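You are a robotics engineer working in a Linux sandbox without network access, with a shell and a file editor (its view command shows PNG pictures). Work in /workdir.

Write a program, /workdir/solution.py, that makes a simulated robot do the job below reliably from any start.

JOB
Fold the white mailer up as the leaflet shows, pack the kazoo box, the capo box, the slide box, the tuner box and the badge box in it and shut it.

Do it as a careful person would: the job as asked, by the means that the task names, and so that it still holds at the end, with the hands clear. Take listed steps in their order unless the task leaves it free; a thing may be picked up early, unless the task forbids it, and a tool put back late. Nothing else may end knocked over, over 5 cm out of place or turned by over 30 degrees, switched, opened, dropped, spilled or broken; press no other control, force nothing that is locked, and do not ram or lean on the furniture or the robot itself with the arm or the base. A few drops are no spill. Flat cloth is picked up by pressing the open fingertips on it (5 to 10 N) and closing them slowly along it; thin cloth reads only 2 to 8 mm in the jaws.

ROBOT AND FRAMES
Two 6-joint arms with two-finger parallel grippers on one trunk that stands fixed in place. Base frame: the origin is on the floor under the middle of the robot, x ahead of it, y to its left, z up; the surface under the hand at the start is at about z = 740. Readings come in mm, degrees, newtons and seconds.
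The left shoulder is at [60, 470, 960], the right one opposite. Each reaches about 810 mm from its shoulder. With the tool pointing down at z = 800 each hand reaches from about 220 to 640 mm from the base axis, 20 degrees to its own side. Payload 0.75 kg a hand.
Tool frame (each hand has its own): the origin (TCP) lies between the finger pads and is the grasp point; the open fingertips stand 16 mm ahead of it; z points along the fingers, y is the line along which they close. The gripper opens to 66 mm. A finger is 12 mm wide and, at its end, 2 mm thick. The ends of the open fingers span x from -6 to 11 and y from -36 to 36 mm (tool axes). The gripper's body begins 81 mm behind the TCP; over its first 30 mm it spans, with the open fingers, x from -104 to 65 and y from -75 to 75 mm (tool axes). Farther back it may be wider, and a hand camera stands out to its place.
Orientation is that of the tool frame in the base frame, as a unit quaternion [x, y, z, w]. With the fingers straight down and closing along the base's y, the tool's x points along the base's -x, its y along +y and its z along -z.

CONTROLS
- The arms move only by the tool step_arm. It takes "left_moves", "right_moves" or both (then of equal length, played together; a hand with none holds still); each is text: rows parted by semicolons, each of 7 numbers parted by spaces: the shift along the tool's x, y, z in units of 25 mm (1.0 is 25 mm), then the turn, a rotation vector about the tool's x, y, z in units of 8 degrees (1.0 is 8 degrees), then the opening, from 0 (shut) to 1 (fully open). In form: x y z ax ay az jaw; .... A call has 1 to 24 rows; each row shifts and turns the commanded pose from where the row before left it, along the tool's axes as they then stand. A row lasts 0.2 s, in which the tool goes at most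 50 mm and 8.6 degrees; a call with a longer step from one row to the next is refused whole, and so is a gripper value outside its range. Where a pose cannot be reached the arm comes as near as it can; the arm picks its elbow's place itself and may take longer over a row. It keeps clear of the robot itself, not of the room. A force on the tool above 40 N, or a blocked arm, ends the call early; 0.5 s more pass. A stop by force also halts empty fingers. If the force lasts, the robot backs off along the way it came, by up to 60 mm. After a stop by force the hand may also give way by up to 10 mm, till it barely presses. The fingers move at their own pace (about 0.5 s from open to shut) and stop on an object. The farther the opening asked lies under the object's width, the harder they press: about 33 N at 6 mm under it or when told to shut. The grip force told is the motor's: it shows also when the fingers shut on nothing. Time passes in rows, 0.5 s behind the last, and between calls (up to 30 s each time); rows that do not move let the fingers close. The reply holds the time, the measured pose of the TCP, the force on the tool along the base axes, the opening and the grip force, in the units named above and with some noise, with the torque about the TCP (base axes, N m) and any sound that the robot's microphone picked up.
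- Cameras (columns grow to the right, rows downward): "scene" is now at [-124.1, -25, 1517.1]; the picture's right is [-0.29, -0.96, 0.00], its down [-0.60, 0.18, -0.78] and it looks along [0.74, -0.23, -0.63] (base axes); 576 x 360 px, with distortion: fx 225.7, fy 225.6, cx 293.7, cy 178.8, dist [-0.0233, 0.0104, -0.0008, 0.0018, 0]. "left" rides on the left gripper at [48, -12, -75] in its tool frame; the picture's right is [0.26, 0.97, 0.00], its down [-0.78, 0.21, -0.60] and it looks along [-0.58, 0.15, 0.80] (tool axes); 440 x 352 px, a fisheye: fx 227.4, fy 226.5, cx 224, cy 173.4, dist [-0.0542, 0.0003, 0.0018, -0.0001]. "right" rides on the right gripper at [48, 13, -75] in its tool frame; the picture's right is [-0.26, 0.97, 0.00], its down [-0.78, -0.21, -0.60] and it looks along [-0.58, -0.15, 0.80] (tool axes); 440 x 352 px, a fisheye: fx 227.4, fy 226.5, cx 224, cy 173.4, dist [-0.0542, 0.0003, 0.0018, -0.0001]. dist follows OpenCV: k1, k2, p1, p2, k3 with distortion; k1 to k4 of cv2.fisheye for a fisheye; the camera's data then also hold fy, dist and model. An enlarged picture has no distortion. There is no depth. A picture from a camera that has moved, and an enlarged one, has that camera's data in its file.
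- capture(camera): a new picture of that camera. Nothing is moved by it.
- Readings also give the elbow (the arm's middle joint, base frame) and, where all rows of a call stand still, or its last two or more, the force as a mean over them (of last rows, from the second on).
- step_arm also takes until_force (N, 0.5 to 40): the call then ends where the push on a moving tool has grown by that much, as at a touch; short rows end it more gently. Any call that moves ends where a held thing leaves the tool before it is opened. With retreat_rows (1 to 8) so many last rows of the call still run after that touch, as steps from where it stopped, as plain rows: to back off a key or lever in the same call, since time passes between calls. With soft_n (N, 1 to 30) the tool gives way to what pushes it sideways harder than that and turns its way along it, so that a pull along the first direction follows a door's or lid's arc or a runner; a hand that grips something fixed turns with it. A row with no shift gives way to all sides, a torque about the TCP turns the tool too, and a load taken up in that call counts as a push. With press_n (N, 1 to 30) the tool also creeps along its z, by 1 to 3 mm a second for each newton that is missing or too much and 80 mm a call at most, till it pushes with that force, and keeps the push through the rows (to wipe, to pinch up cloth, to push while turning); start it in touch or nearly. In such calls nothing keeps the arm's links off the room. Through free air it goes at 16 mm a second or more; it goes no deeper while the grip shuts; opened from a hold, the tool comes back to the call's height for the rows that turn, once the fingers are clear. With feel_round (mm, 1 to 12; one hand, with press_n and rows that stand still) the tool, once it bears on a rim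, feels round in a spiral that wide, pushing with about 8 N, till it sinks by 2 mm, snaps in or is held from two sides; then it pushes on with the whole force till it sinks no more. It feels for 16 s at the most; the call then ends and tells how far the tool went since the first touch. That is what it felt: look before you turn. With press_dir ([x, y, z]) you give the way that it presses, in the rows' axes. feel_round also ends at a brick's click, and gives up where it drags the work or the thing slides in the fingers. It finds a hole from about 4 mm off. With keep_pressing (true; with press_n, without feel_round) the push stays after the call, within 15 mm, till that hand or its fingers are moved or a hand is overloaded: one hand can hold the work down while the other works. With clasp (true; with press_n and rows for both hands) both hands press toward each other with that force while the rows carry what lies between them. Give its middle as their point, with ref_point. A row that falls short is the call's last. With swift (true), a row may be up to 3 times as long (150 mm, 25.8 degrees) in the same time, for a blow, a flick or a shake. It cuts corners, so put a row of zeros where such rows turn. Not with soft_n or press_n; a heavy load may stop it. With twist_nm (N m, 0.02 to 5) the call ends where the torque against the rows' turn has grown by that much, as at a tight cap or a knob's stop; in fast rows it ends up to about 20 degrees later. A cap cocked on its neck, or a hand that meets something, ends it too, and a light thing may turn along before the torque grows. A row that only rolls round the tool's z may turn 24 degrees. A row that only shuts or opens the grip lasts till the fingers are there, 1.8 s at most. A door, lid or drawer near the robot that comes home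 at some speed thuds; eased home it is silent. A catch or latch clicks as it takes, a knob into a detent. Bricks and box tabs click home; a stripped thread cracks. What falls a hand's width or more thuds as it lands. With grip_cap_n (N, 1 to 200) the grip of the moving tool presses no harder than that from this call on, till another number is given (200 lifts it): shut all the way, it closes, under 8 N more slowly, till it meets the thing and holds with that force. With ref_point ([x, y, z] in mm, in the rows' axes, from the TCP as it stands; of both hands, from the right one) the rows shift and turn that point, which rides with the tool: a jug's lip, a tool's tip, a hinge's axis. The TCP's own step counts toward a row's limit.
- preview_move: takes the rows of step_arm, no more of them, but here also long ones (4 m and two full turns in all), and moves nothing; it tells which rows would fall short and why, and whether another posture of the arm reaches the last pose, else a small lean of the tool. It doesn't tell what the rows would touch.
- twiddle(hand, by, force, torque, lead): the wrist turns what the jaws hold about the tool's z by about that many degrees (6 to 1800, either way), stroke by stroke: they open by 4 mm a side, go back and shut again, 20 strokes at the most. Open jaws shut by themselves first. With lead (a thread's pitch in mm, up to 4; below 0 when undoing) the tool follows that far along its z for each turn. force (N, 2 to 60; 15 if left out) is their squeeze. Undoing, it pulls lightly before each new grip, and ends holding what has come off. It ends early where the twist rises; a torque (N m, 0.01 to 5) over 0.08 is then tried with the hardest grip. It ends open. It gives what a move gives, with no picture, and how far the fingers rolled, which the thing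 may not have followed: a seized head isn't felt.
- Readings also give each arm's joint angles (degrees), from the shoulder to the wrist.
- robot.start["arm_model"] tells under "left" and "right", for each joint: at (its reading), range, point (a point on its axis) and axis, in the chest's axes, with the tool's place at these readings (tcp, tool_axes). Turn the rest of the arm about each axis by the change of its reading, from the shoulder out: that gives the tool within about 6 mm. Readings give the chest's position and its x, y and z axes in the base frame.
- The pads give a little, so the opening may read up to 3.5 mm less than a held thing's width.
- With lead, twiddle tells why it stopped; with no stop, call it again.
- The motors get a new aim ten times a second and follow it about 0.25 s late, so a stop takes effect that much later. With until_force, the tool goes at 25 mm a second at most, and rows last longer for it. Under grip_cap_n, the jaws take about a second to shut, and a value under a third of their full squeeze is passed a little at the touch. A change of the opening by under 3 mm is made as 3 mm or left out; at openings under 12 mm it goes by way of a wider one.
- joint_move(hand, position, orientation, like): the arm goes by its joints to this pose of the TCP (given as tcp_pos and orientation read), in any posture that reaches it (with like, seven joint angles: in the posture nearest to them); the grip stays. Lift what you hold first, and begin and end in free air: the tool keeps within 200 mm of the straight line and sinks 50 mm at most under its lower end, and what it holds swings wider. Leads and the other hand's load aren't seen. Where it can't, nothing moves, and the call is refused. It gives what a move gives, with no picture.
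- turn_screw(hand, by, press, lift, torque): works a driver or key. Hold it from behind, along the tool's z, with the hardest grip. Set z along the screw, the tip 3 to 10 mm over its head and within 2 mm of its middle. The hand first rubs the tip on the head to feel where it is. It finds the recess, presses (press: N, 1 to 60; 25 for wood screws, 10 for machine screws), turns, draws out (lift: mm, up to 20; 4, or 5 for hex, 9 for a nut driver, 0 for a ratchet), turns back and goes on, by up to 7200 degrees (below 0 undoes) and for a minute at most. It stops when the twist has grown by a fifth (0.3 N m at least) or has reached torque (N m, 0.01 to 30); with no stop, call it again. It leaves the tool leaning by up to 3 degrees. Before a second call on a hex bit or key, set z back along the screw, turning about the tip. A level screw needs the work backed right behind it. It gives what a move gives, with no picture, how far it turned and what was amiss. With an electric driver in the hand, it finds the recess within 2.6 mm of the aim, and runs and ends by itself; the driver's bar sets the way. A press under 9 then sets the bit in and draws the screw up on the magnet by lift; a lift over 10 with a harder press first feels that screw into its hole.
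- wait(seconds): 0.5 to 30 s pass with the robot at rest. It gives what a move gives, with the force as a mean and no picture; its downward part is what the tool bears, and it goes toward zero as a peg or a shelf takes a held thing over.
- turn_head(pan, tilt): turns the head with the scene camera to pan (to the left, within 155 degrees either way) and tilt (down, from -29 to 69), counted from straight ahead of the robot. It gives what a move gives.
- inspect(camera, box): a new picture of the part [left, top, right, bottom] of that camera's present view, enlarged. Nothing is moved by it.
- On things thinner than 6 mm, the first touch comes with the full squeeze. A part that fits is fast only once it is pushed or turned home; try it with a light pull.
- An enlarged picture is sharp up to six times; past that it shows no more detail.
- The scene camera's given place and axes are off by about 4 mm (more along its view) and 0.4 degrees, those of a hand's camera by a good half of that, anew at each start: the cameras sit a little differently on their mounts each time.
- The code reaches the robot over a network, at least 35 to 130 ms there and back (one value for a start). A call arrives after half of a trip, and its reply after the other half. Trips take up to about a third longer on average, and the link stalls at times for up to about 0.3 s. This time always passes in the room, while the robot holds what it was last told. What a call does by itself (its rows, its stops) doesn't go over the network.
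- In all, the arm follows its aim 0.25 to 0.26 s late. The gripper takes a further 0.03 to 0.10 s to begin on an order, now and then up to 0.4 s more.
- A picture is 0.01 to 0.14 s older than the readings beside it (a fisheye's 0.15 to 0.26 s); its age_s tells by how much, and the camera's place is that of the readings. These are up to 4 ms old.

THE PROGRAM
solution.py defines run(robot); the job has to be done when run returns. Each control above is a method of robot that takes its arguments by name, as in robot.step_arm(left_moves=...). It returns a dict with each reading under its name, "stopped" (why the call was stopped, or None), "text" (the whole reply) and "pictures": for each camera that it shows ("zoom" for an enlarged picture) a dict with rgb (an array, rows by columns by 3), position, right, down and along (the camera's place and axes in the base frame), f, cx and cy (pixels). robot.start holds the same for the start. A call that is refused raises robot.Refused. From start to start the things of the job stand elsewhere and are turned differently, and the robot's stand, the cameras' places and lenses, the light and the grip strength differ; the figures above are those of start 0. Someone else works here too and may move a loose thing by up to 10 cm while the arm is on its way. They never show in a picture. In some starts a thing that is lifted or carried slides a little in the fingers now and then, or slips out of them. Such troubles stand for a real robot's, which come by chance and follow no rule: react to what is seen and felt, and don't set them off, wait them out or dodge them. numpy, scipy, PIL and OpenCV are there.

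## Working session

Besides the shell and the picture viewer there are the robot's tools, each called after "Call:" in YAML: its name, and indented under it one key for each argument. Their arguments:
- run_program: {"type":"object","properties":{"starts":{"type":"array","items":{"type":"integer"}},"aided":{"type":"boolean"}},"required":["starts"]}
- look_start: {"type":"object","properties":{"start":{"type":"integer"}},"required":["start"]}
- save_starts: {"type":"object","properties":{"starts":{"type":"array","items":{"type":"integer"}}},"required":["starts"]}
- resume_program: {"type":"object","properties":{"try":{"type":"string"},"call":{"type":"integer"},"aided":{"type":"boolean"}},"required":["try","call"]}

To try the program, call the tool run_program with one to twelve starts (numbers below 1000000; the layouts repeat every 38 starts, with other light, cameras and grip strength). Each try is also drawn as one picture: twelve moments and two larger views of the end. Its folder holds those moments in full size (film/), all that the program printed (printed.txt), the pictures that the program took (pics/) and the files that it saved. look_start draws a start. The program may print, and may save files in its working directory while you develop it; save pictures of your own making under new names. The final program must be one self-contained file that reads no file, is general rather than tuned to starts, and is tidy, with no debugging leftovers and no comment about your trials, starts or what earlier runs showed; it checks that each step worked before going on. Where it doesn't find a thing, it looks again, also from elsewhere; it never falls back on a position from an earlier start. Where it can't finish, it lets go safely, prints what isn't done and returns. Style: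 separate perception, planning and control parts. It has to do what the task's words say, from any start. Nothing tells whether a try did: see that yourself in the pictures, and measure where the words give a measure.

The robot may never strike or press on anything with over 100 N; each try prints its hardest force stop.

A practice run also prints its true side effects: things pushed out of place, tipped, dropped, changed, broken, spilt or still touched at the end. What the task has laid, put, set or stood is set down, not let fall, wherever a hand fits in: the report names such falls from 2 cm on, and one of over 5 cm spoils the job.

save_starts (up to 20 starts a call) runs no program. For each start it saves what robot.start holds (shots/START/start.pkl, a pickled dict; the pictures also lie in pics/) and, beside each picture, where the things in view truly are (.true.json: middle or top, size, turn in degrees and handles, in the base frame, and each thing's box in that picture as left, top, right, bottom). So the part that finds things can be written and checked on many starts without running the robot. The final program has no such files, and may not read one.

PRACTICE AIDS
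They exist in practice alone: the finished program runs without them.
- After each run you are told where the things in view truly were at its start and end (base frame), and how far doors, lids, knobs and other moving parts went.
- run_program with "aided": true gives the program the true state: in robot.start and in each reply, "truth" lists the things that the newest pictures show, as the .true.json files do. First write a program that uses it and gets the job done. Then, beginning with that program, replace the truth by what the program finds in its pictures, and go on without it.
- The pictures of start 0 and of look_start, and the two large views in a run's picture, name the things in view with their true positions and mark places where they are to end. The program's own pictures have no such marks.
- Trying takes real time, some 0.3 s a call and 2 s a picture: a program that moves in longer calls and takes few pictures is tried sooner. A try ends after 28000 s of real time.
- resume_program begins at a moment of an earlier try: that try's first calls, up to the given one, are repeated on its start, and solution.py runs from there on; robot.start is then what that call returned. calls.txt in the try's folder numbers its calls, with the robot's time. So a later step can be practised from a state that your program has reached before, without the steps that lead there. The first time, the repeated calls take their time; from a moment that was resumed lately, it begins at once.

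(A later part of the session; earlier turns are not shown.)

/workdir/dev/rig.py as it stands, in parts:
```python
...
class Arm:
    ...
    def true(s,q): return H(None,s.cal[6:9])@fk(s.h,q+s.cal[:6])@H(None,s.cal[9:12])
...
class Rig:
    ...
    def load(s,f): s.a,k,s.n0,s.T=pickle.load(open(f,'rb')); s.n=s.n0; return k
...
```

```bash
cd /workdir; cat tools/dry.py tools/mont.py tools/top.py tools/cal3.py solution.py; ls shots/24 shots/24/pics; cat runs/007_start24/printed.txt | head -20; ls runs/059_start24; du -sh runs; df -h /workdir | tail -1; nproc; free -g
```

```text
"""kinematic dry run: python3 tools/dry.py START [state.pkl]"""
import sys,pickle,json,runpy,os,io,contextlib; sys.path.insert(0,'/workdir/dev')
os.environ['DRY']='1'
from rig import *
import rig
class Fake:
    Refused=RuntimeError
    def __init__(s,st,state=None):
        s.start=pickle.load(open(f'/workdir/shots/{st}/start.pkl','rb')); T={}
        for c in ('scene','right','left'):
            for t in json.load(open(f'/workdir/shots/{st}/pics/000_{c}.true.json'))['things']: T[t['name']]=t
        s.start['truth']=list(T.values()); s.P={h:reading(s.start,h) for h in SGN}; s.q={h:joints(s.start,h) for h in SGN}; s.n=0; s.rows=0
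        if state:
            a,_,_,T=pickle.load(open(state,'rb')); s.start['truth']=[t for t in T.values() if 'now' not in t or t['name'].startswith('white')]
            for h in SGN: s.q[h]=a[h].qc; s.P[h]=fk(h,s.q[h])
            s.start=s.rep()
    def rep(s):
        r=dict(s.start); r['text']=''
        for h in SGN:
            s.q[h]=ik(h,s.P[h],s.q[h]); r[h+'_tcp_pos']=s.P[h][:3,3]; r[h+'_orientation']=Rot.from_matrix(s.P[h][:3,:3]).as_quat(); r[h+'_joint angles']=np.insert(s.q[h],2,0)
        r['pictures']=dict(s.start['pictures'],zoom=s.start['pictures']['scene']); return r
    def step_arm(s,**k):
        s.n+=1
        for h in SGN:
            for row in (k.get(h+'_moves') or '').split(';'):
                if row: v=np.array(row.split(),float); s.P[h]=s.P[h]@H(rv(v[3:6]*8),v[:3]*25); s.q[h]=ik(h,s.P[h],s.q[h]); s.rows+=1; s.start[h+'_opening']=v[6]*66
        return s.rep()
    def joint_move(s,hand,position,orientation,like=None):
        s.P[hand]=H(Rot.from_quat(orientation).as_matrix(),position); return s.rep()
    def __getattr__(s,n): return lambda **k: s.rep()
f=Fake(sys.argv[1],sys.argv[2] if len(sys.argv)>2 else None)
src=open('/workdir/solution.py').read(); os.makedirs('/tmp/dry',exist_ok=True); os.chdir('/tmp/dry')
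rig.Rig.settle=lambda *a,**k:None
buf=io.StringIO()
try:
    with contextlib.redirect_stdout(buf): runpy.run_path('/workdir/solution.py')['run'](f)
    print('dry ok',f.n,'calls',f.rows,'rows')
except BaseException:
    import traceback; print(buf.getvalue()[-300:]); print(''.join([l for l in traceback.format_exc().splitlines(True) if l.startswith('  File') or l[0]!=' '][-5:]))
import cv2,sys,numpy as np,os
def mont(fs,out,cols=4,w=None,flip=False,label=True):
    ims=[cv2.imread(f) if isinstance(f,str) else f for f in fs]
    if w: ims=[cv2.resize(i,(w,int(i.shape[0]*w/i.shape[1])),interpolation=cv2.INTER_AREA if w<i.shape[1] else cv2.INTER_CUBIC) for i in ims]
    if flip: ims=[i[::-1,::-1].copy() for i in ims]
    H=max(i.shape[0] for i in ims);W=max(i.shape[1] for i in ims)
    ims=[cv2.copyMakeBorder(i,0,H-i.shape[0],0,W-i.shape[1],0) for i in ims]
    if label:
        for i,f in zip(ims,fs):
            if isinstance(f,str): cv2.putText(i,os.path.basename(f)[:-4],(4,14),0,0.5,(0,255,255),1)
    while len(ims)%cols: ims.append(ims[0]*0)
    cv2.imwrite(out,np.vstack([np.hstack(ims[i:i+cols]) for i in range(0,len(ims),cols)]))
if __name__=='__main__':
    mont(sys.argv[4:],sys.argv[1],int(sys.argv[2]),int(sys.argv[3]) or None)
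import sys,pickle,json; sys.path.insert(0,'dev'); sys.path.insert(0,'tools')
from base import *
from mont import mont
def top(s,z,S=.25):
    d=pickle.load(open(f'shots/{s}/start.pkl','rb')); p=d['pictures']['scene']
    y,x=np.meshgrid(np.arange(550,-950,-1/S),np.arange(900,50,-1/S))
    im=sample(p['rgb'],project(p,np.stack([x,y,x*0+z],-1)))[...,::-1]; im=(255*(im/255.)**.7).astype('u1')
    for t in range(200,901,200): cv2.line(im,(0,int((900-t)*S)),(2000,int((900-t)*S)),(0,200,255))
    for t in (-400,0): cv2.line(im,(int((550-t)*S),0),(int((550-t)*S),2000),(0,200,255))
    cv2.putText(im,f'{s}',(5,20),0,.6,(255,255,0),2)
    return im
mont([top(int(s),740) for s in sys.argv[1:]],'view/a.png',4)
import sys,pickle; sys.path.insert(0,'dev')
from base import *
from scipy.optimize import least_squares
np.set_printoptions(suppress=True,linewidth=200,precision=2)
def grav(h,q):
    e,w,R=links(h,q); s=SGN[h]; sh=shoulder(h)
    ax=np.array([[0,0,s],R[0][:,1],R[0][:,1],s*R[2][:,2],R[3][:,1],s*R[5][:,2]]); pt=np.array([sh,sh,e,w,w,w])
    ms=[(0.8,(sh+2*e)/3,2),(0.7,(e+w)/2+(w-e)*.1,3),(0.2,w+R[4]@[0,0,50],5),(0.6,w+R[5]@[-8,0,115],6)]
    t=np.zeros(6)
    for m,c,k in ms:
        for j in range(k): t[j]+=np.cross((c-pt[j])/1000,[0,0,-9.81*m])@ax[j]
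    return t
for s in (24,22):
  m,log=pickle.load(open(f'runs/007_start{s}/cal.pkl','rb'))
  out=pickle.load(open(f'view/cal{s}.pkl','rb'))
  pics={r['t']:p for h,T,r,p in log}
  for h in ('right','left'):
    D=[]
    for hh,r,Tt,f in out:
        if hh==h and f[1]>60 and f[1]>.93*f[2] and not(s==22 and h=='left' and len(D)>13):
            Rd=reading(r,h); p=pics[r['t']]; q=joints(r,h); X=inv(Rd)@cam_pose(p); D.append((q,Rd,X,p,f,grav(h,q),Tt))
    X0=D[0][2]
    for name,act in (('offs',list(range(0,9))+[12,13,14,15,16,17]),):
        def true(x,q,Rd,g):
            dq=x[:6]+x[18:24]*g+x[24:30]*np.tanh(g/.03)
            return H(rv(x[9:12]),x[6:9]+[400,0,740])@H(None,[-400,0,-740])@fk(h,q+dq)@inv(fk(h,q))@Rd@H(rv(x[15:18]),x[12:15])
        sig=np.r_[[3]*6,[5]*3,[1]*3,[3]*3,[2]*3,[3]*6,[2]*6]
        def res(y,per=False):
            x=np.zeros(30); x[act]=y[:-1]; E=[]
            for q,Rd,X,p,f,g,Tt in D:
                Pg,tgt,n,e=f[6]; k=np.abs(e)<.6
                E.append((((project(p,Pg[k],true(x,q,Rd,g)@X)-tgt[k])*n[k]).sum(1)+y[-1])*(1 if per else .5))
            return E if per else np.r_[np.concatenate(E),x/sig]
        o=least_squares(res,np.zeros(len(act)+1),loss='soft_l1'); o=least_squares(res,o.x,loss='cauchy',f_scale=.3); x=np.zeros(30); x[act]=o.x[:-1]
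        E=res(o.x,True)
        dd=np.array([np.r_[Tt[:3,3]-true(x,q,Rd,g)[:3,3],vr(Tt[:3,:3]@true(x,q,Rd,g)[:3,:3].T)] for q,Rd,X,p,f,g,Tt in D])
        print(s,h,len(D),name,'rms px',round(float(np.sqrt(np.mean(np.concatenate(E)**2))),2),'mad',np.median(np.abs(dd),0))
        print('  ',np.array([np.sqrt(np.mean(e**2)) for e in E]).round(1)); print('   dz',dd[:,2].round(1))
        if 1: print('   q',x[:6],'w',x[6:12],'t',x[12:18],'c',x[18:24],'l',x[24:],'b',o.x[-1].round(2))
import sys; sys.path.insert(0,'/workdir/dev')
from ops import *
def run(robot):
    g=Rig(robot); g.load('/workdir/runs/056_start24/state_0.pkl'); L='left'; R=h='right'
    M,A=state(g); WL=clampW(M,-35,42); cycle(g,R,'lid flap',0,46,140,N=18)
    liftlid(g,top=95); unclamp(g,L,WL)
    home(g,R); home(g,L); g.truth(g.call('capture',camera='scene')); g.zoom([430,230,750]); g.save('1')
    for n,s in SLOT.items():
        shift(g,L,n,np.array([370,10,740.]),0,50); home(g,L)
        M,A=look(g,'base'); shift(g,R,n,tf(M,[*s,3]),g.T['white mailer']['yaw']+90,75); home(g,R)
    g.save('2'); close(g); tuck2(g)
shots/24:
pics
start.pkl

shots/24/pics:
000_left.json
000_left.png
000_left.true.json
000_right.json
000_right.png
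000_right.true.json
000_scene.json
000_scene.png
000_scene.true.json
calls.txt
film
film.png
pics
printed.txt
solution.py
state_1.pkl
state_2.pkl
state_c0.pkl
state_c1.pkl
603M	runs
/dev/vda        252G  2.1G   80G   3% /
2
               total        used        free      shared  buff/cache   available
Mem:               3           0           3           0           0           3
Swap:              0           0           0
```

View /workdir/start0/pics/000_scene.png

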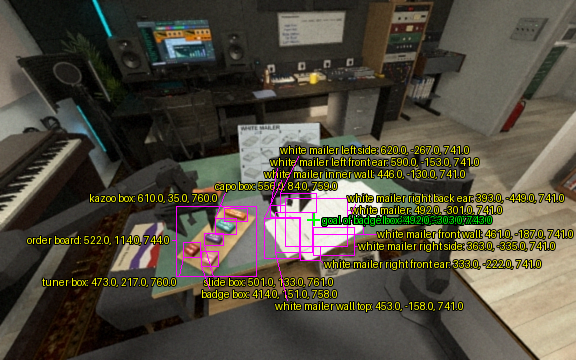

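```bash
cd /workdir; ls view | head -80; ls runs/003_start0/pics runs/004_start0/pics; python3 tools/top.py 0 1 2 3 4 5 6 7 8 9 10 11; python3 - <<'E'
import json
for s in range(38):
    T={t['name']:t for t in json.load(open(f'shots/{s}/pics/000_scene.true.json'))['things']}
    for c in ('left','right'):
        for t in json.load(open(f'shots/{s}/pics/000_{c}.true.json'))['things']: T.setdefault(t['name'],t)
    m=T['white mailer']; b=T.get('order board')
    print(s,[round(v) for v in m['centre'][:2]],round(m['yaw']%360),'board',b and [round(v) for v in b['centre'][:2]],b and round(b['yaw']),end=' | ' if s%2==0 else '\n')
E
```

```text
a.png
all0.png
all20.png
b.png
cal22.pkl
cal24.pkl
fr.pkl
rect_raw.png
runs/003_start0/pics:
000_left.json
000_left.png
000_right.json
000_right.png
000_scene.json
000_scene.png
002_zoom.json
002_zoom.png
003_scene.json
003_scene.png
004_zoom.json
004_zoom.png
005_zoom.json
005_zoom.png

runs/004_start0/pics:
000_left.json
000_left.png
000_right.json
000_right.png
000_scene.json
000_scene.png
002_zoom.json
002_zoom.png
003_scene.json
003_scene.png
004_zoom.json
004_zoom.png
005_zoom.json
005_zoom.png
007_zoom.json
007_zoom.png
008_zoom.json
008_zoom.png
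009_right.json
009_right.png
010_zoom.json
010_zoom.png
0 [492, -301] 195 board [522, 114] -132 | 1 [473, -246] 182 board [417, 154] -179
2 [529, -347] 168 board [541, 135] 26 | 3 [397, -288] 190 board [411, 117] 155
4 [469, -221] 183 board [449, 163] -139 | 5 [451, -189] 186 board [479, 244] -173
6 [302, -416] 156 board [333, 84] 99 | 7 [377, -321] 150 board [403, 70] 98
8 [407, -175] 165 board [374, 275] 102 | 9 [436, -203] 164 board [427, 174] -13
10 [410, -231] 200 board [391, 174] -14 | 11 [455, -205] 173 board [461, 156] 77
12 [437, -326] 200 board [425, 67] 38 | 13 [401, -261] 206 board [431, 64] -90
14 [384, -204] 161 board [406, 180] 86 | 15 [386, -307] 169 board [442, 108] -84
16 [435, -309] 170 board None None | 17 [433, -227] 177 board [417, 169] -164
18 [484, -317] 192 board [450, 55] 96 | 19 [424, -354] 161 board None None
20 [409, -177] 192 board [438, 224] -92 | 21 [374, -350] 154 board [412, 84] 6
22 [406, -166] 179 board [427, 235] 23 | 23 [380, -294] 199 board [342, 141] -1
24 [394, -132] 195 board [434, 230] -103 | 25 [349, -208] 169 board [397, 131] -83
26 [312, -149] 183 board [345, 222] -3 | 27 [320, -344] 219 board [342, 22] -107
28 [433, -254] 208 board [366, 186] -165 | 29 [386, -308] 185 board [464, 157] -160
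30 [336, -130] 150 board [345, 224] -92 | 31 [405, -344] 154 board [410, 68] -177
32 [520, -248] 175 board [532, 180] -175 | 33 [460, -188] 167 board [492, 260] 90
34 [464, -205] 199 board [553, 213] -170 | 35 [469, -269] 173 board [441, 169] -4
36 [375, -339] 181 board [383, 113] -115 | 37 [381, -214] 189 board [415, 124] 106
```

View /workdir/view/a.png

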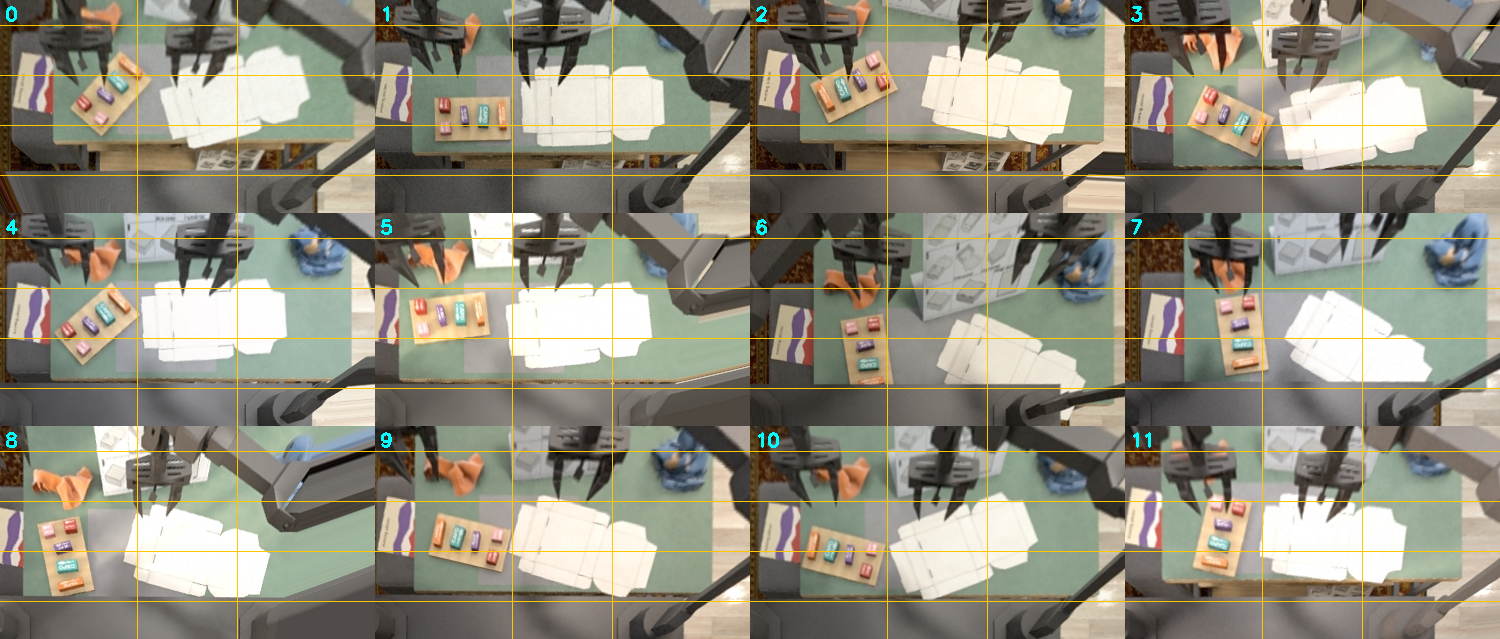

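```bash
cd /workdir; python3 tools/mont.py view/a.png 2 800 runs/004_start0/pics/004_zoom.png runs/004_start0/pics/005_zoom.png runs/004_start0/pics/007_zoom.png runs/004_start0/pics/008_zoom.png; cat runs/004_start0/calls.txt | cut -c1-200; python3 - <<'E'
import json
for t in json.load(open(f'/workdir/shots/24/pics/000_scene.true.json'))['things'][:6]: print(t)
print(json.load(open(f'/workdir/shots/24/pics/000_scene.json')))
E
```

```text
1 1.1 s turn_head
2 1.2 s inspect
3 1.3 s capture
4 1.4 s inspect
5 1.4 s inspect
6 2.8 s step_arm
7 2.9 s inspect
8 3.0 s inspect
9 3.1 s capture
10 3.2 s inspect
{'name': 'white mailer', 'centre': [394.0, -132.0, 741.0], 'size': [213.0, 183.0, 3.0], 'yaw': -165.0, 'tilt': 0, 'foot_top_z': [740.0, 743.0], 'box': [318, 217, 382, 272]}
{'name': 'kazoo box', 'centre': [549.0, 202.0, 760.0], 'size': [100.0, 28.0, 22.0], 'yaw': -100.0, 'tilt': 0, 'foot_top_z': [749.0, 771.0], 'box': [256, 195, 280, 207]}
{'name': 'white mailer inside', 'top': [395.0, -134.0, 743.0], 'size': [186.0, 146.0], 'yaw': -165.0}
{'name': 'capo box', 'centre': [478.0, 219.0, 759.0], 'size': [80.0, 40.0, 20.0], 'yaw': -107.0, 'tilt': 0, 'foot_top_z': [749.0, 769.0], 'box': [250, 205, 271, 221]}
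{'name': 'slide box', 'centre': [407.0, 236.0, 761.0], 'size': [66.0, 26.0, 24.0], 'yaw': -98.0, 'tilt': 0, 'foot_top_z': [749.0, 773.0], 'box': [243, 220, 261, 232]}
{'name': 'tuner box', 'centre': [342.0, 297.0, 760.0], 'size': [46.0, 40.0, 22.0], 'yaw': -106.0, 'tilt': 0, 'foot_top_z': [749.0, 771.0], 'box': [223, 231, 241, 247]}
{'position': [-123.3, 10.8, 1512.3], 'right': [0.1279, -0.9918, 0.0], 'down': [-0.6661, -0.0859, -0.7409], 'along': [0.7349, 0.0948, -0.6716], 'f': 234.1, 'cx': 293.7, 'cy': 178.8, 'fy': 234.0, 'dist': [-0.0233, 0.0104, -0.0008, 0.0018, 0], 'model': 'radial', 'age_s': 0.044}
```

View /workdir/view/a.png

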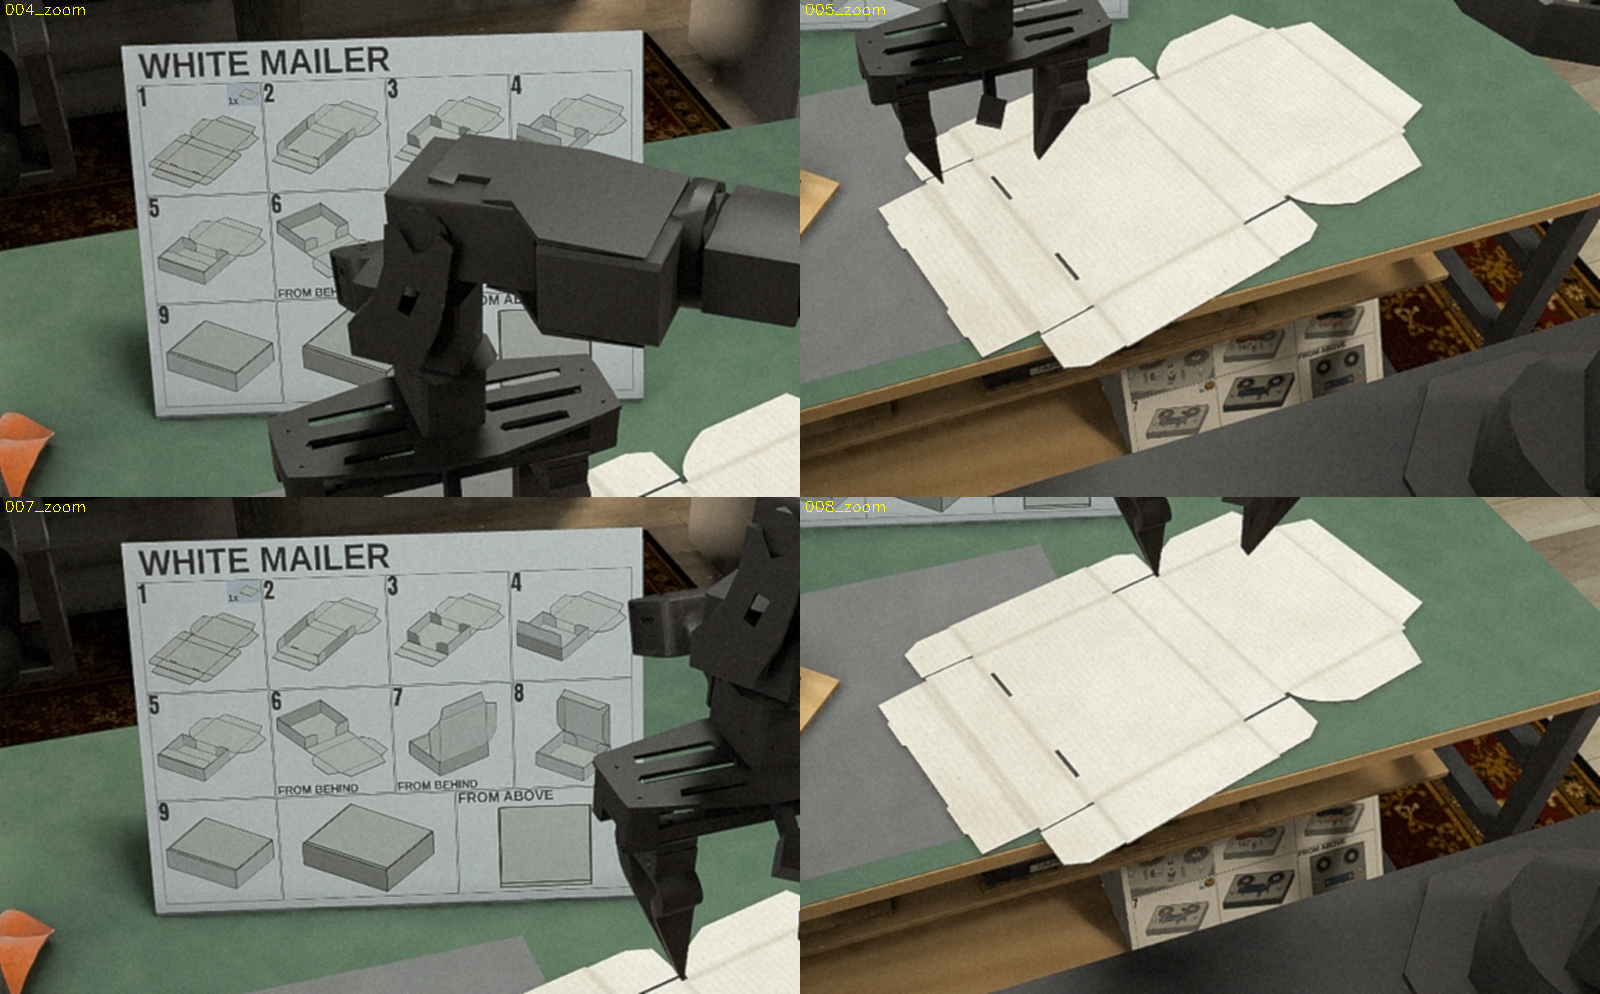

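```bash
cd /workdir; for r in 028 030 031 046 048 059; do d=$(ls -d runs/${r}_*); echo $d calls $(wc -l < $d/calls.txt) pics $(ls $d/pics | grep -c png) $(tail -1 $d/calls.txt) $(stat -c %y $d/solution.py | cut -c12-19) $(stat -c %y $d/printed.txt | cut -c12-19) $(stat -c %y $d/pics/$(ls $d/pics | head -1) | cut -c12-19); done; grep -h "^cycle\|^drag" runs/02[5-9]*/printed.txt runs/03[0-1]*/printed.txt runs/048*/printed.txt runs/056*/printed.txt runs/059*/printed.txt | cut -c1-110; cat runs/046_start24/solution.py | tail -15; cat runs/046_start24/printed.txt | cut -c1-150
```

```text
runs/028_start24 calls 130 pics 35 130 185.8 s inspect 01:02:58 01:04:29 00:00:00
runs/030_start24 calls 234 pics 23 234 357.3 s inspect 01:08:32 01:09:56 00:00:00
runs/031_start24 calls 297 pics 16 297 481.9 s inspect 01:10:45 01:12:53 00:00:00
runs/046_start24 calls 482 pics 11 482 700.4 s step_arm 01:52:36 01:53:10 00:00:00
runs/048_start24 calls 789 pics 60 789 1205.2 s inspect 01:58:36 02:02:05 00:00:00
runs/059_start24 calls 1081 pics 59 1081 1686.0 s inspect 02:43:16 02:46:12 00:00:00
drag [  1. -42.] 0.8 -> [ 395. -174.]
drag [ -2. -53.] 0.9 -> [ 393. -227.]
drag [0. 0.] -0.2 -> [ 393. -227.]
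cycle left side a=9 (1, 8) 0 -> 4 moved [-7. -3.] call 53
cycle left side a=9 (1, 8) 4 -> 14 moved [-10.  -2.] call 70
cycle left side a=10 (1, 8) 14 -> 30 moved [-12.  -4.] call 85
cycle left side a=14 (1, 8) 30 -> 43 moved [-13.  -3.] call 100
cycle left side a=25 (1, 8) 43 -> 73 moved [-7. -3.] call 115
cycle left side a=47 (1, 8) 73 -> 79 moved [-7. -3.] call 130
drag [ 59. -17.] -1.6 -> [ 396. -262.]
cycle right side a=9 (1, 0) 0 -> 0 moved [-4. -3.] call 158
drag [ 77. -16.] -2.4 -> [ 414. -261.]
cycle right side a=9 (1, 0) 0 -> 10 moved [3. 0.] call 167
cycle right side a=10 (1, 0) 10 -> 27 moved [4. 0.] call 180
cycle right side a=14 (1, 0) 27 -> 41 moved [7. 1.] call 194
cycle right side a=14 (1, 0) 41 -> 61 moved [1. 1.] call 208
cycle right side a=37 (1, 0) 61 -> 74 moved [0. 0.] call 222
drag [-33.  -1.] 1.3 -> [ 396. -260.]
drag [-13. -57.] 1.5 -> [ 383. -317.]
cycle left lid wing a=14 (1, 16) 0 -> 19 moved [-2.  1.] call 524
cycle left lid wing a=14 (1, 16) 19 -> 35 moved [-7.  4.] call 538
cycle left lid wing a=14 (1, 16) 35 -> 60 moved [-4.  1.] call 553
cycle left lid wing a=40 (1, 16) 60 -> 90 moved [-10.  -3.] call 566
cycle right lid wing a=14 (1, 0) 0 -> 18 moved [ 0. -3.] call 591
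cycle right lid wing a=14 (1, 0) 18 -> 40 moved [-2.  0.] call 605
cycle right lid wing a=14 (1, 0) 40 -> 40 moved [3. 1.] call 617
cycle right lid wing a=14 (1, 0) 40 -> 58 moved [2. 2.] call 632
cycle right lid wing a=39 (1, 0) 58 -> 77 moved [8. 3.] call 646
cycle right lid wing a=53 (1, 0) 77 -> 91 moved [-1.  0.] call 659
cycle lid flap a=14 (1, 0) 1 -> 2 moved [-1. -2.] call 682
cycle lid flap a=14 (1, 0) 2 -> 5 moved [ 0. -2.] call 703
cycle lid flap a=14 (1, 0) 5 -> 5 moved [ 0. -2.] call 725
cycle lid flap a=14 (1, 0) 5 -> 6 moved [0. 1.] call 747
cycle lid flap a=14 (1, 0) 6 -> 26 moved [-2.  8.] call 761
cycle lid flap a=14 (1, 0) 26 -> 39 moved [-1.  7.] call 774
cycle lid flap a=14 (1, 0) 39 -> 58 moved [0. 4.] call 789
cycle lid flap a=39 (1, 0) 58 -> 72 moved [0. 0.] call 832
from ops import *
def run(robot):
    g=Rig(robot); g.load('/workdir/runs/045_start24/state_1.pkl'); L='left'; R=h='right'; a=g.a[R]
    g.line(L,H(None,[-30,150,60])@g.goal(L))
    def peek():
        M,A=look(g,'front wall'); F=hinge(M,{},'front wall',0)
        T=F@pose([45,-58,60],[-sd(15),0,-cd(15)],[0,1,0]); T=T if tf(inv(F)@T,[50,0,0])[0]>60 else F@pose([45,-58,60],[-sd(15),0,-cd(15)],[0,-1,0])
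        g.jgo(R,H(None,[0,0,50])@T,jaw=1.); g.line(R,T); handzoom(g,R,tf(inv(g.now(R))@F,[8,-58,6]),50); g.line(R,H(None,[0,0,50])@T); return F
    F=peek()
    say=lambda t:rep(g,R,t,'front wall',g.tip(R,F))
    def W(z,p,d=9,o=o0): return F@pose([3.4,0,z],[-sd(p),0,-cd(p)],[o,0,0])
    g.jgo(R,W(100,0),jaw=.5); g.line(R,W(65,0)); g.settle(R); g.line(R,W(9,0),v=6); g.settle(R); g.grip(R,0,6); say('shut')
    for p in (5,10,15): g.line(R,W(9,p),w=2); say(p)
    g.grip(R,.6); say('open'); g.line(R,W(100,0)); peek(); g.save('0')
o0=-1
   shut jaw 8 32 F -7 -7 2 fw=90 iw=112 lbe=75 ls=88 rbe=68 rfe=90 rs=88 wt=68 M=443,-205,742 -161 [3.4 0.6 9.1]
   5 jaw 8 33 F 9 8 -1 bw=1 iw=107 wt=73 M=443,-203,743 -161 tilt 1 [ 1.5  0.5 12.5]
   10 jaw 10 33 F 9 8 4 bw=2 iw=103 wt=78 M=443,-204,746 -161 tilt 2 [ 1.5  1.7 16.4]
  SOUND 689.9 ['heard: click, click'] ['heard']
   15 jaw 12 33 F 9 7 6 bw=4 iw=100 wt=80 M=444,-203,747 -161 tilt 4 [ 0.5  2.3 20.2]
   open jaw 39 0 F -0 1 -1 bw=-0 fw=90 M=443,-203,742 -161 [ 0.9  2.5 19.4]
SAVED 0 t 700.4 call 482
```

```bash
cd /workdir; cat runs/059_start24/printed.txt | cut -c1-170; cat runs/042_start24/printed.txt | cut -c1-150; grep -h level runs/0[2-5]*/printed.txt | cut -c1-150 | tail -22
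```

```text
   [45. 23.] [32.6  2.5  0.4] [-6.2  7.6 15.4] 21.5 0.1 angle 135
cycle lid flap a=39 (1, 0) 58 -> 72 moved [0. 0.] call 832
o (1, 15)
   45 jaw 2 F 8 5 -3 fw=90 iw=100 llw=90 l=11 lf=62 rbe=91 rfe=90 rlw=91 rs=89 wt=80 M=398,-171,742 -178 |  
   80 jaw 2 F 2 3 -4 lf=59 M=399,-170,742 -178 |  
   95 jaw 2 F -3 -4 -8 l=8 lf=61 M=400,-169,742 -177 |  
   off jaw 26 F -0 -1 -7 l=-0 lf=66 M=398,-170,741 -178 |  
SAVED 1 t 1313.4 call 860
left kazoo box 27.0 [6. 4.] -1.0 0
right kazoo box 27.0 [-4.1 -1.8] -1.0 0
left capo box 39.4 [2. 1.] 0.0 0
right capo box 39.4 [ 0.6 -2.1] 0.0 0
left slide box 25.5 [0. 1.] -1.0 0
right slide box 25.5 [-0.5 -3.2] 0.0 0
left tuner box 39.4 [3. 2.] 0.0 0
right tuner box 39.4 [-1.6 -0.2] 0.0 0
left badge box 41.2 [2. 4.] 0.0 0
right badge box 41.2 [-3.1 -3.1] 0.0 0
SAVED 2 t 1604.8 call 1033
   (80, 8, 120, 60) jaw 0 F -8 0 1 l=6 rs=89 M=400,-169,741 -179 |   [-0.2 -0.9 -1.8]
   (91, 28, 60, 45) jaw 0 F 9 -3 -4 bw=90 l=25 M=400,-168,741 -179 |   [-2.8  2.5 -0.5]
   (92, 50, 60, 25) jaw 0 F 9 2 -2 l=51 M=399,-168,741 -179 |   [-0.7  0.7 -1.1]
   (91, 65, 100, 10) jaw 0 F -2 -2 -5 l=66 M=399,-168,741 -178 [-0.5  2.4 -3.6]
SAVED c0 t 1639.9 call 1059
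   flap jaw 0 F -7 8 4 l=65 lf=80 M=399,-168,741 -178
   flap jaw 0 F -6 11 4 bw=85 l=71 lf=107 M=399,-168,741 -178
   75 jaw 0 F -4 -5 2 bw=87 l=81 lf=94 M=398,-174,741 -177
   81 jaw 0 F -0 -1 4 l=86 lf=92 M=398,-174,741 -177
   left off jaw 0 F -0 -2 4  M=398,-174,741 -177
SAVED c1 t 1657.5 call 1075
   down jaw 0 F -0 0 16 bw=91 l=92 lf=89 rs=90 M=398,-174,741 -177
   up jaw 0 F -2 -1 -6 bw=88 l=93 lf=86 M=398,-174,741 -177
   later jaw 0 F 2 2 -3  M=398,-174,741 -177
drag [48. 89.] -2.6 -> [ 440. -193.]
SAVED 0 t 572.1 call 371
   pinch jaw 2 33 F 2 3 9 lbe=75 ls=79 rbe=68 rfe=78 rs=69 M=437,-194,741 -161
   roll jaw 0 26 F -5 13 5 fw=2 iw=12 wt=57 M=437,-196,741 -161 [-73.2 -68.8  45.2] [-71.9 -72.   46.4]
   roll jaw 0 26 F -6 14 2 fw=35 iw=10 M=437,-196,741 -161 [-38.9 -65.6  67.6] [-36.6 -72.   70.4]
   roll jaw 0 25 F -6 14 2 fw=55 lfe=79 wt=56 M=437,-196,741 -161 [-12.3 -65.7  79.8] [-11.2 -72.   81. ]
   erect jaw 0 26 F -5 11 2 rfe=89 rs=92 M=437,-196,741 -161
   roll jaw 0 26 F -7 16 1 fw=78 iw=6 lfe=86 wt=47 M=437,-196,741 -161 [ 15.6 -65.5  83.3] [ 17.9 -72.   85.6]
   roll jaw 0 26 F -8 17 4 fw=90 lfe=101 M=438,-195,741 -161 [ 38.  -65.4  80.8] [ 37.6 -72.   77.5]
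   roll jaw 0 26 F -6 14 9 iw=14 lfe=109 wt=66 M=438,-195,741 -161 [ 45.5 -65.3  65.5] [ 43.2 -72.   57.5]
   roll jaw 0 25 F 8 -17 7 fw=89 iw=27 lfe=107 wt=70 M=438,-195,741 -161 [ 45.  -65.4  57.1] [ 38.1 -72.   37.3]
SAVED roll t 608.2 call 399
   off jaw 0 26 F 6 -11 6 ls=88 rs=88 wt=72 M=438,-195,741 -161
SAVED off t 611.6 call 402
   land jaw 66 0 F -2 -3 7 iw=25 lfe=90 ls=89 rs=89 wt=92 M=438,-194,741 -161 [33.3 51.  39.6]
   left off jaw 66 0 F -0 -2 4 iw=24 lfe=90 wt=94 M=437,-191,741 -161 [33.  50.4 37.5]
   tuck jaw 55 0 F -11 -7 4 iw=22 M=436,-188,741 -161 [30.6 50.5 37.4]
   tuck jaw 44 0 F -11 -8 5 iw=25 wt=97 M=436,-185,741 -161 [25.7 51.7 33.9]
STOP stopped in row 4 (right hand): the held thing left the tool; the commanded pose is now the measured 
   tuck jaw 29 5 F 6 5 3 iw=43 M=436,-187,741 -161 [16.4 52.7 30.5]
   tuck jaw 22 6 F -10 -12 4 iw=53 M=439,-189,741 -162 [13.3 55.7 31.3]
   tuck jaw 16 33 F -3 -4 6 iw=64 M=439,-190,741 -162 [ 9.1 55.8 31.4]
   shut jaw 16 33 F -3 -4 5  M=439,-190,741 -162 [ 9.  55.8 31.4]
SAVED 2 t 635.0 call 423
   open jaw 59 0 F -2 -3 3 fw=87 iw=47 ls=89 rs=89 wt=83 M=439,-190,741 -162
   level -2.3
   level -2.3
   level -3.5
   level -1.5 [ 36.  19.  17.  10.  15.  16.  26.  12.  21.  16. -36.]
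   level -2.5 [ 35.  30.  20.  12.  11.  12.  18.  13. -41.]
   level -2.5 [ 37.  30.  17.  11.  14.  17.   8.   5. -50.]
   level -5.0 [61. 27. 17. 11.]
   level -2.5 [ 40.  26.  16.  12.   9.   6.  15.  14. -37.]
   level -2.5 [ 42.  32.  18.  14.  13.  16.  16.  21. -52.]
   level -2.5 [ 40.  25.  20.  16.  23.  20.  21.  19. -36.]
   level -2.0 [ 35.  77.  94.  80.  94.  88.  78.  66.  66. -54.]
   level -2.0 [ 40.  36.  48.  41.  32.  35.  26.   3. -16. -62.]
   level -2.5 [ 54.  55.  50.  46.  38.  42.  17.  29. -54.]
   level -2.5 [ 55.  38.  45.  40.  23.  21.  22.  26. -20.]
   level -2.5 [ 36.  44.  41.  37.  32.  16.  24.  18. -27.]
```

```bash
cd /workdir; for r in 043 044 045; do echo == $r; tail -n +3 runs/${r}_start24/solution.py | cut -c1-260 | tail -12; cut -c1-130 runs/${r}_start24/printed.txt; done; echo; grep -h "ear\|wall top" runs/030*/printed.txt runs/031*/printed.txt runs/041*/printed.txt | cut -c1-130; python3 - <<'E'
import json,glob
seen={}
for s in range(38):
    for c in ('scene','left','right'):
        for t in json.load(open(f'/workdir/shots/{s}/pics/000_{c}.true.json'))['things']:
            if not t['name'].startswith('white'): seen.setdefault(t['name'],{})[s]=t
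for n,v in seen.items(): print(n,len(v),{tuple(t['size']) for t in v.values() if 'size' in t} if len(v)<100 else '')
E
```

```text
== 043
def run(robot):
    g=Rig(robot); F=g.load('/workdir/runs/042_start24/state_off.pkl')['F']; L='left'; R=h='right'
    W=lambda u,z:F@pose([u,-72,z],[sd(33),0,-cd(33)],[0,1,0])
    def leave(): g.a[L].F*=0; g.line(L,W(15,72),W(-60,120),v=10)
    V=tuckin(g,leave)
    g.save('2')
    g.grip(R,.5); rep(g,R,'open','front wall'); g.line(R,V(20,100,0,33)); rep(g,R,'off','front wall'); g.save('3')
   land jaw 66 0 F -9 -7 5 fw=88 iw=25 lbe=75 lfe=93 ls=90 rbe=68 rfe=90 rs=89 wt=91 M=438,-194,741 -161 [43.4 50.7 36. ]
   left off jaw 66 0 F -8 -7 4 fw=87 lfe=89 ls=89 wt=93 M=438,-194,741 -161 [43.1 51.1 34.7]
   tuck jaw 53 0 F -9 -6 6 iw=28 wt=97 M=438,-188,741 -161 [35.3 52.4 28.4]
   tuck jaw 36 1 F -10 -9 8 iw=45 M=438,-190,741 -161 [23.4 52.9 23.5]
   tuck jaw 21 7 F -12 -10 10 iw=64 wt=96 M=439,-193,741 -161 [14.2 53.3 22.4]
   tuck jaw 13 21 F -12 -12 12 iw=97 ls=88 rs=88 wt=74 M=440,-193,741 -161 [ 8.5 54.9 23.4]
   shut jaw 13 20 F -13 -12 13  M=440,-193,741 -161 [ 8.3 55.1 23.4]
SAVED 2 t 632.8 call 421
   open jaw 33 0 F -4 -5 2 fw=88 iw=80 M=439,-189,741 -161
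   off jaw 33 2 F -3 -2 -6 bw=2 iw=72 wt=72 M=436,-182,805 -160 tilt 13
SAVED 3 t 635.8 call 425
== 044
def run(robot):
    g=Rig(robot); g.load('/workdir/runs/043_start24/state_2.pkl'); L='left'; R=h='right'
    M,A=look(g,'front wall'); F=hinge(M,{},'front wall',0); T=g.goal(R); a=g.a[R]
    say=lambda t:rep(g,R,t,'front wall',g.tip(R,F))
    V=lambda u,z:H(T[:3,:3],tf(F,[u,50,z])-T[:3,:3]@TIP)
    g.line(R,V(12,12),jaw=30/66); g.grip(R,30/66); say('open')
    a.F=np.array([0,0,-8.]); a.Fp=TIP; g.line(R,V(12,2),v=2); say('down')
    a.F*=0; g.line(R,V(10,6),v=2); say('up')
    g.grip(R,0,6,grip_cap_n=200); say('shut')
    g.save('2')
    g.grip(R,.5); say('open')
   open jaw 30 1 F 10 10 -2 fw=88 iw=78 lbe=75 ls=88 rbe=68 rfe=89 rs=88 wt=73 M=442,-193,741 -161 [10.1 53.4 18.9]
   down jaw 30 1 F 2 2 4 iw=80 wt=78 M=442,-194,741 -161 [11.4 50.9  4.1]
   up jaw 30 2 F -2 -3 -5  M=440,-194,744 -161 tilt 1 [11.2 49.3  8. ]
   shut jaw 8 31 F 8 6 -5 fw=90 iw=108 wt=72 M=445,-201,747 -161 tilt 1 [ 9.5 51.2 11.7]
SAVED 2 t 640.7 call 432
   open jaw 33 0 F 0 -0 -4 wt=70 M=444,-199,741 -161 [ 8.9 51.4 12.4]
== 045
def run(robot):
    g=Rig(robot); g.load('/workdir/runs/044_start24/state_2.pkl'); L='left'; R=h='right'
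    M,A=look(g,'front wall'); F=hinge(M,{},'front wall',0); T=g.goal(R); a=g.a[R]
    say=lambda t:rep(g,R,t,'front wall',g.tip(R,F))
    g.grip(R,.5); g.line(R,H(None,[0,0,90])@T); g.save('0')
    M,A=look(g,'front wall'); F=hinge(M,{},'front wall',0)
    W=lambda z:F@pose([4,0,z],[0,0,-1],[0,1,0])
    g.jgo(R,W(85),jaw=.3); g.line(R,W(64),v=6); g.settle(R); g.line(R,W(56),v=3); a.Fp=TIP
    for N in (6,12,18,24):
        a.F=np.array([0,0,-N*1.]); r=g.grip(R,.3,3); say(N)
    print(r['text'][-500:])
    a.F*=0; g.line(R,W(120)); say('off'); g.save('1')
SAVED 0 t 643.9 call 436
   6 jaw 20 0 F -2 -2 8 fw=90 iw=108 lbe=75 ls=88 rbe=68 rfe=90 rs=88 wt=70 M=444,-199,741 -161 [ 4.1  0.2 56.2]
   12 jaw 20 0 F 2 1 12  M=444,-199,741 -161 [ 4.   0.1 55.9]
   18 jaw 20 0 F 7 7 20  M=444,-199,741 -161 [ 4.1  0.1 55.7]
   24 jaw 20 0 F 1 1 23  M=444,-199,741 -161 [ 4.3  0.2 55.6]
ientation: [0.586, 0.81, 0.02, -0.016]
right_contact_force: [0.8, 1.2, 23.3]
right_mean force: [3.09, 3.52, 24.87]
right_ft_torque: [0.23, -0.04, -0.04]
right_opening: 19.7
right_finger_force: 0.0
right_joint angles: [43.9, 37.4, 0.0, 82.3, 2.6, 58.4, 114.4]
right_elbow: [225.0, -311.0, 1162.0]
right joints allow a turn about the tool's z of: [60.0, -290.0]
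chest position: [-0.1, 0.2, 960.0]
chest axes: [[1.0, 0.0, 0.0002], [0.0, 1.0, -0.0002], [-0.0002, 0.0002, 1.0]]
head pan, tilt: [7.4, 42.2]
   off jaw 20 0 F -1 -2 -5  M=442,-202,741 -161 [  3.4  -0.9 119.5]
SAVED 1 t 658.9 call 452

    for n in ('left front ear','left back ear','right front ear','right back ear'): ear(g,h,n)
  File "/workdir/dev/ops.py", line 85, in ear
   left front ear jaw 23.2 0.0 F [-2.3, -0.4, -5.7] lfe=76 ls=80 rfe=-1 rs=73 M=[392.0, -325.0, 742.0] -161.0 tilt 0
   left back ear jaw 23.2 0.0 F [-1.8, -0.4, -5.4] lbe=75 ls=80 lfe=76 rbe=-1 rs=73 M=[397.0, -316.0, 742.0] -166.0 tilt 0
   right front ear jaw 23.2 0.1 F [0.0, -1.6, -6.2] rfe=78 rs=74 fw=1 lfe=76 ls=80 rbe=-1 M=[385.0, -328.0, 741.0] -169.0 tilt 0
   right back ear jaw 23.2 0.0 F [-1.3, -0.1, -6.7] rbe=68 rs=74 lbe=75 rfe=78 ls=80 M=[353.0, -314.0, 741.0] -156.0 tilt 0
cycle wall top a=6 (-1, 0) -0 -> 12 moved [ 0. -7.] call 338
cycle wall top a=6 (-1, 0) 12 -> 22 moved [ 0. -2.] call 358
kazoo box 38 {(100.0, 28.0, 22.0)}
capo box 38 {(80.0, 40.0, 20.0)}
slide box 38 {(66.0, 26.0, 24.0)}
tuner box 38 {(46.0, 40.0, 22.0)}
badge box 38 {(42.0, 42.0, 18.0)}
order board 36 {(170.0, 300.0, 9.0)}
orange cloth 8 set()
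mailer leaflet 2 {(420.0, 193.0, 265.0)}
```

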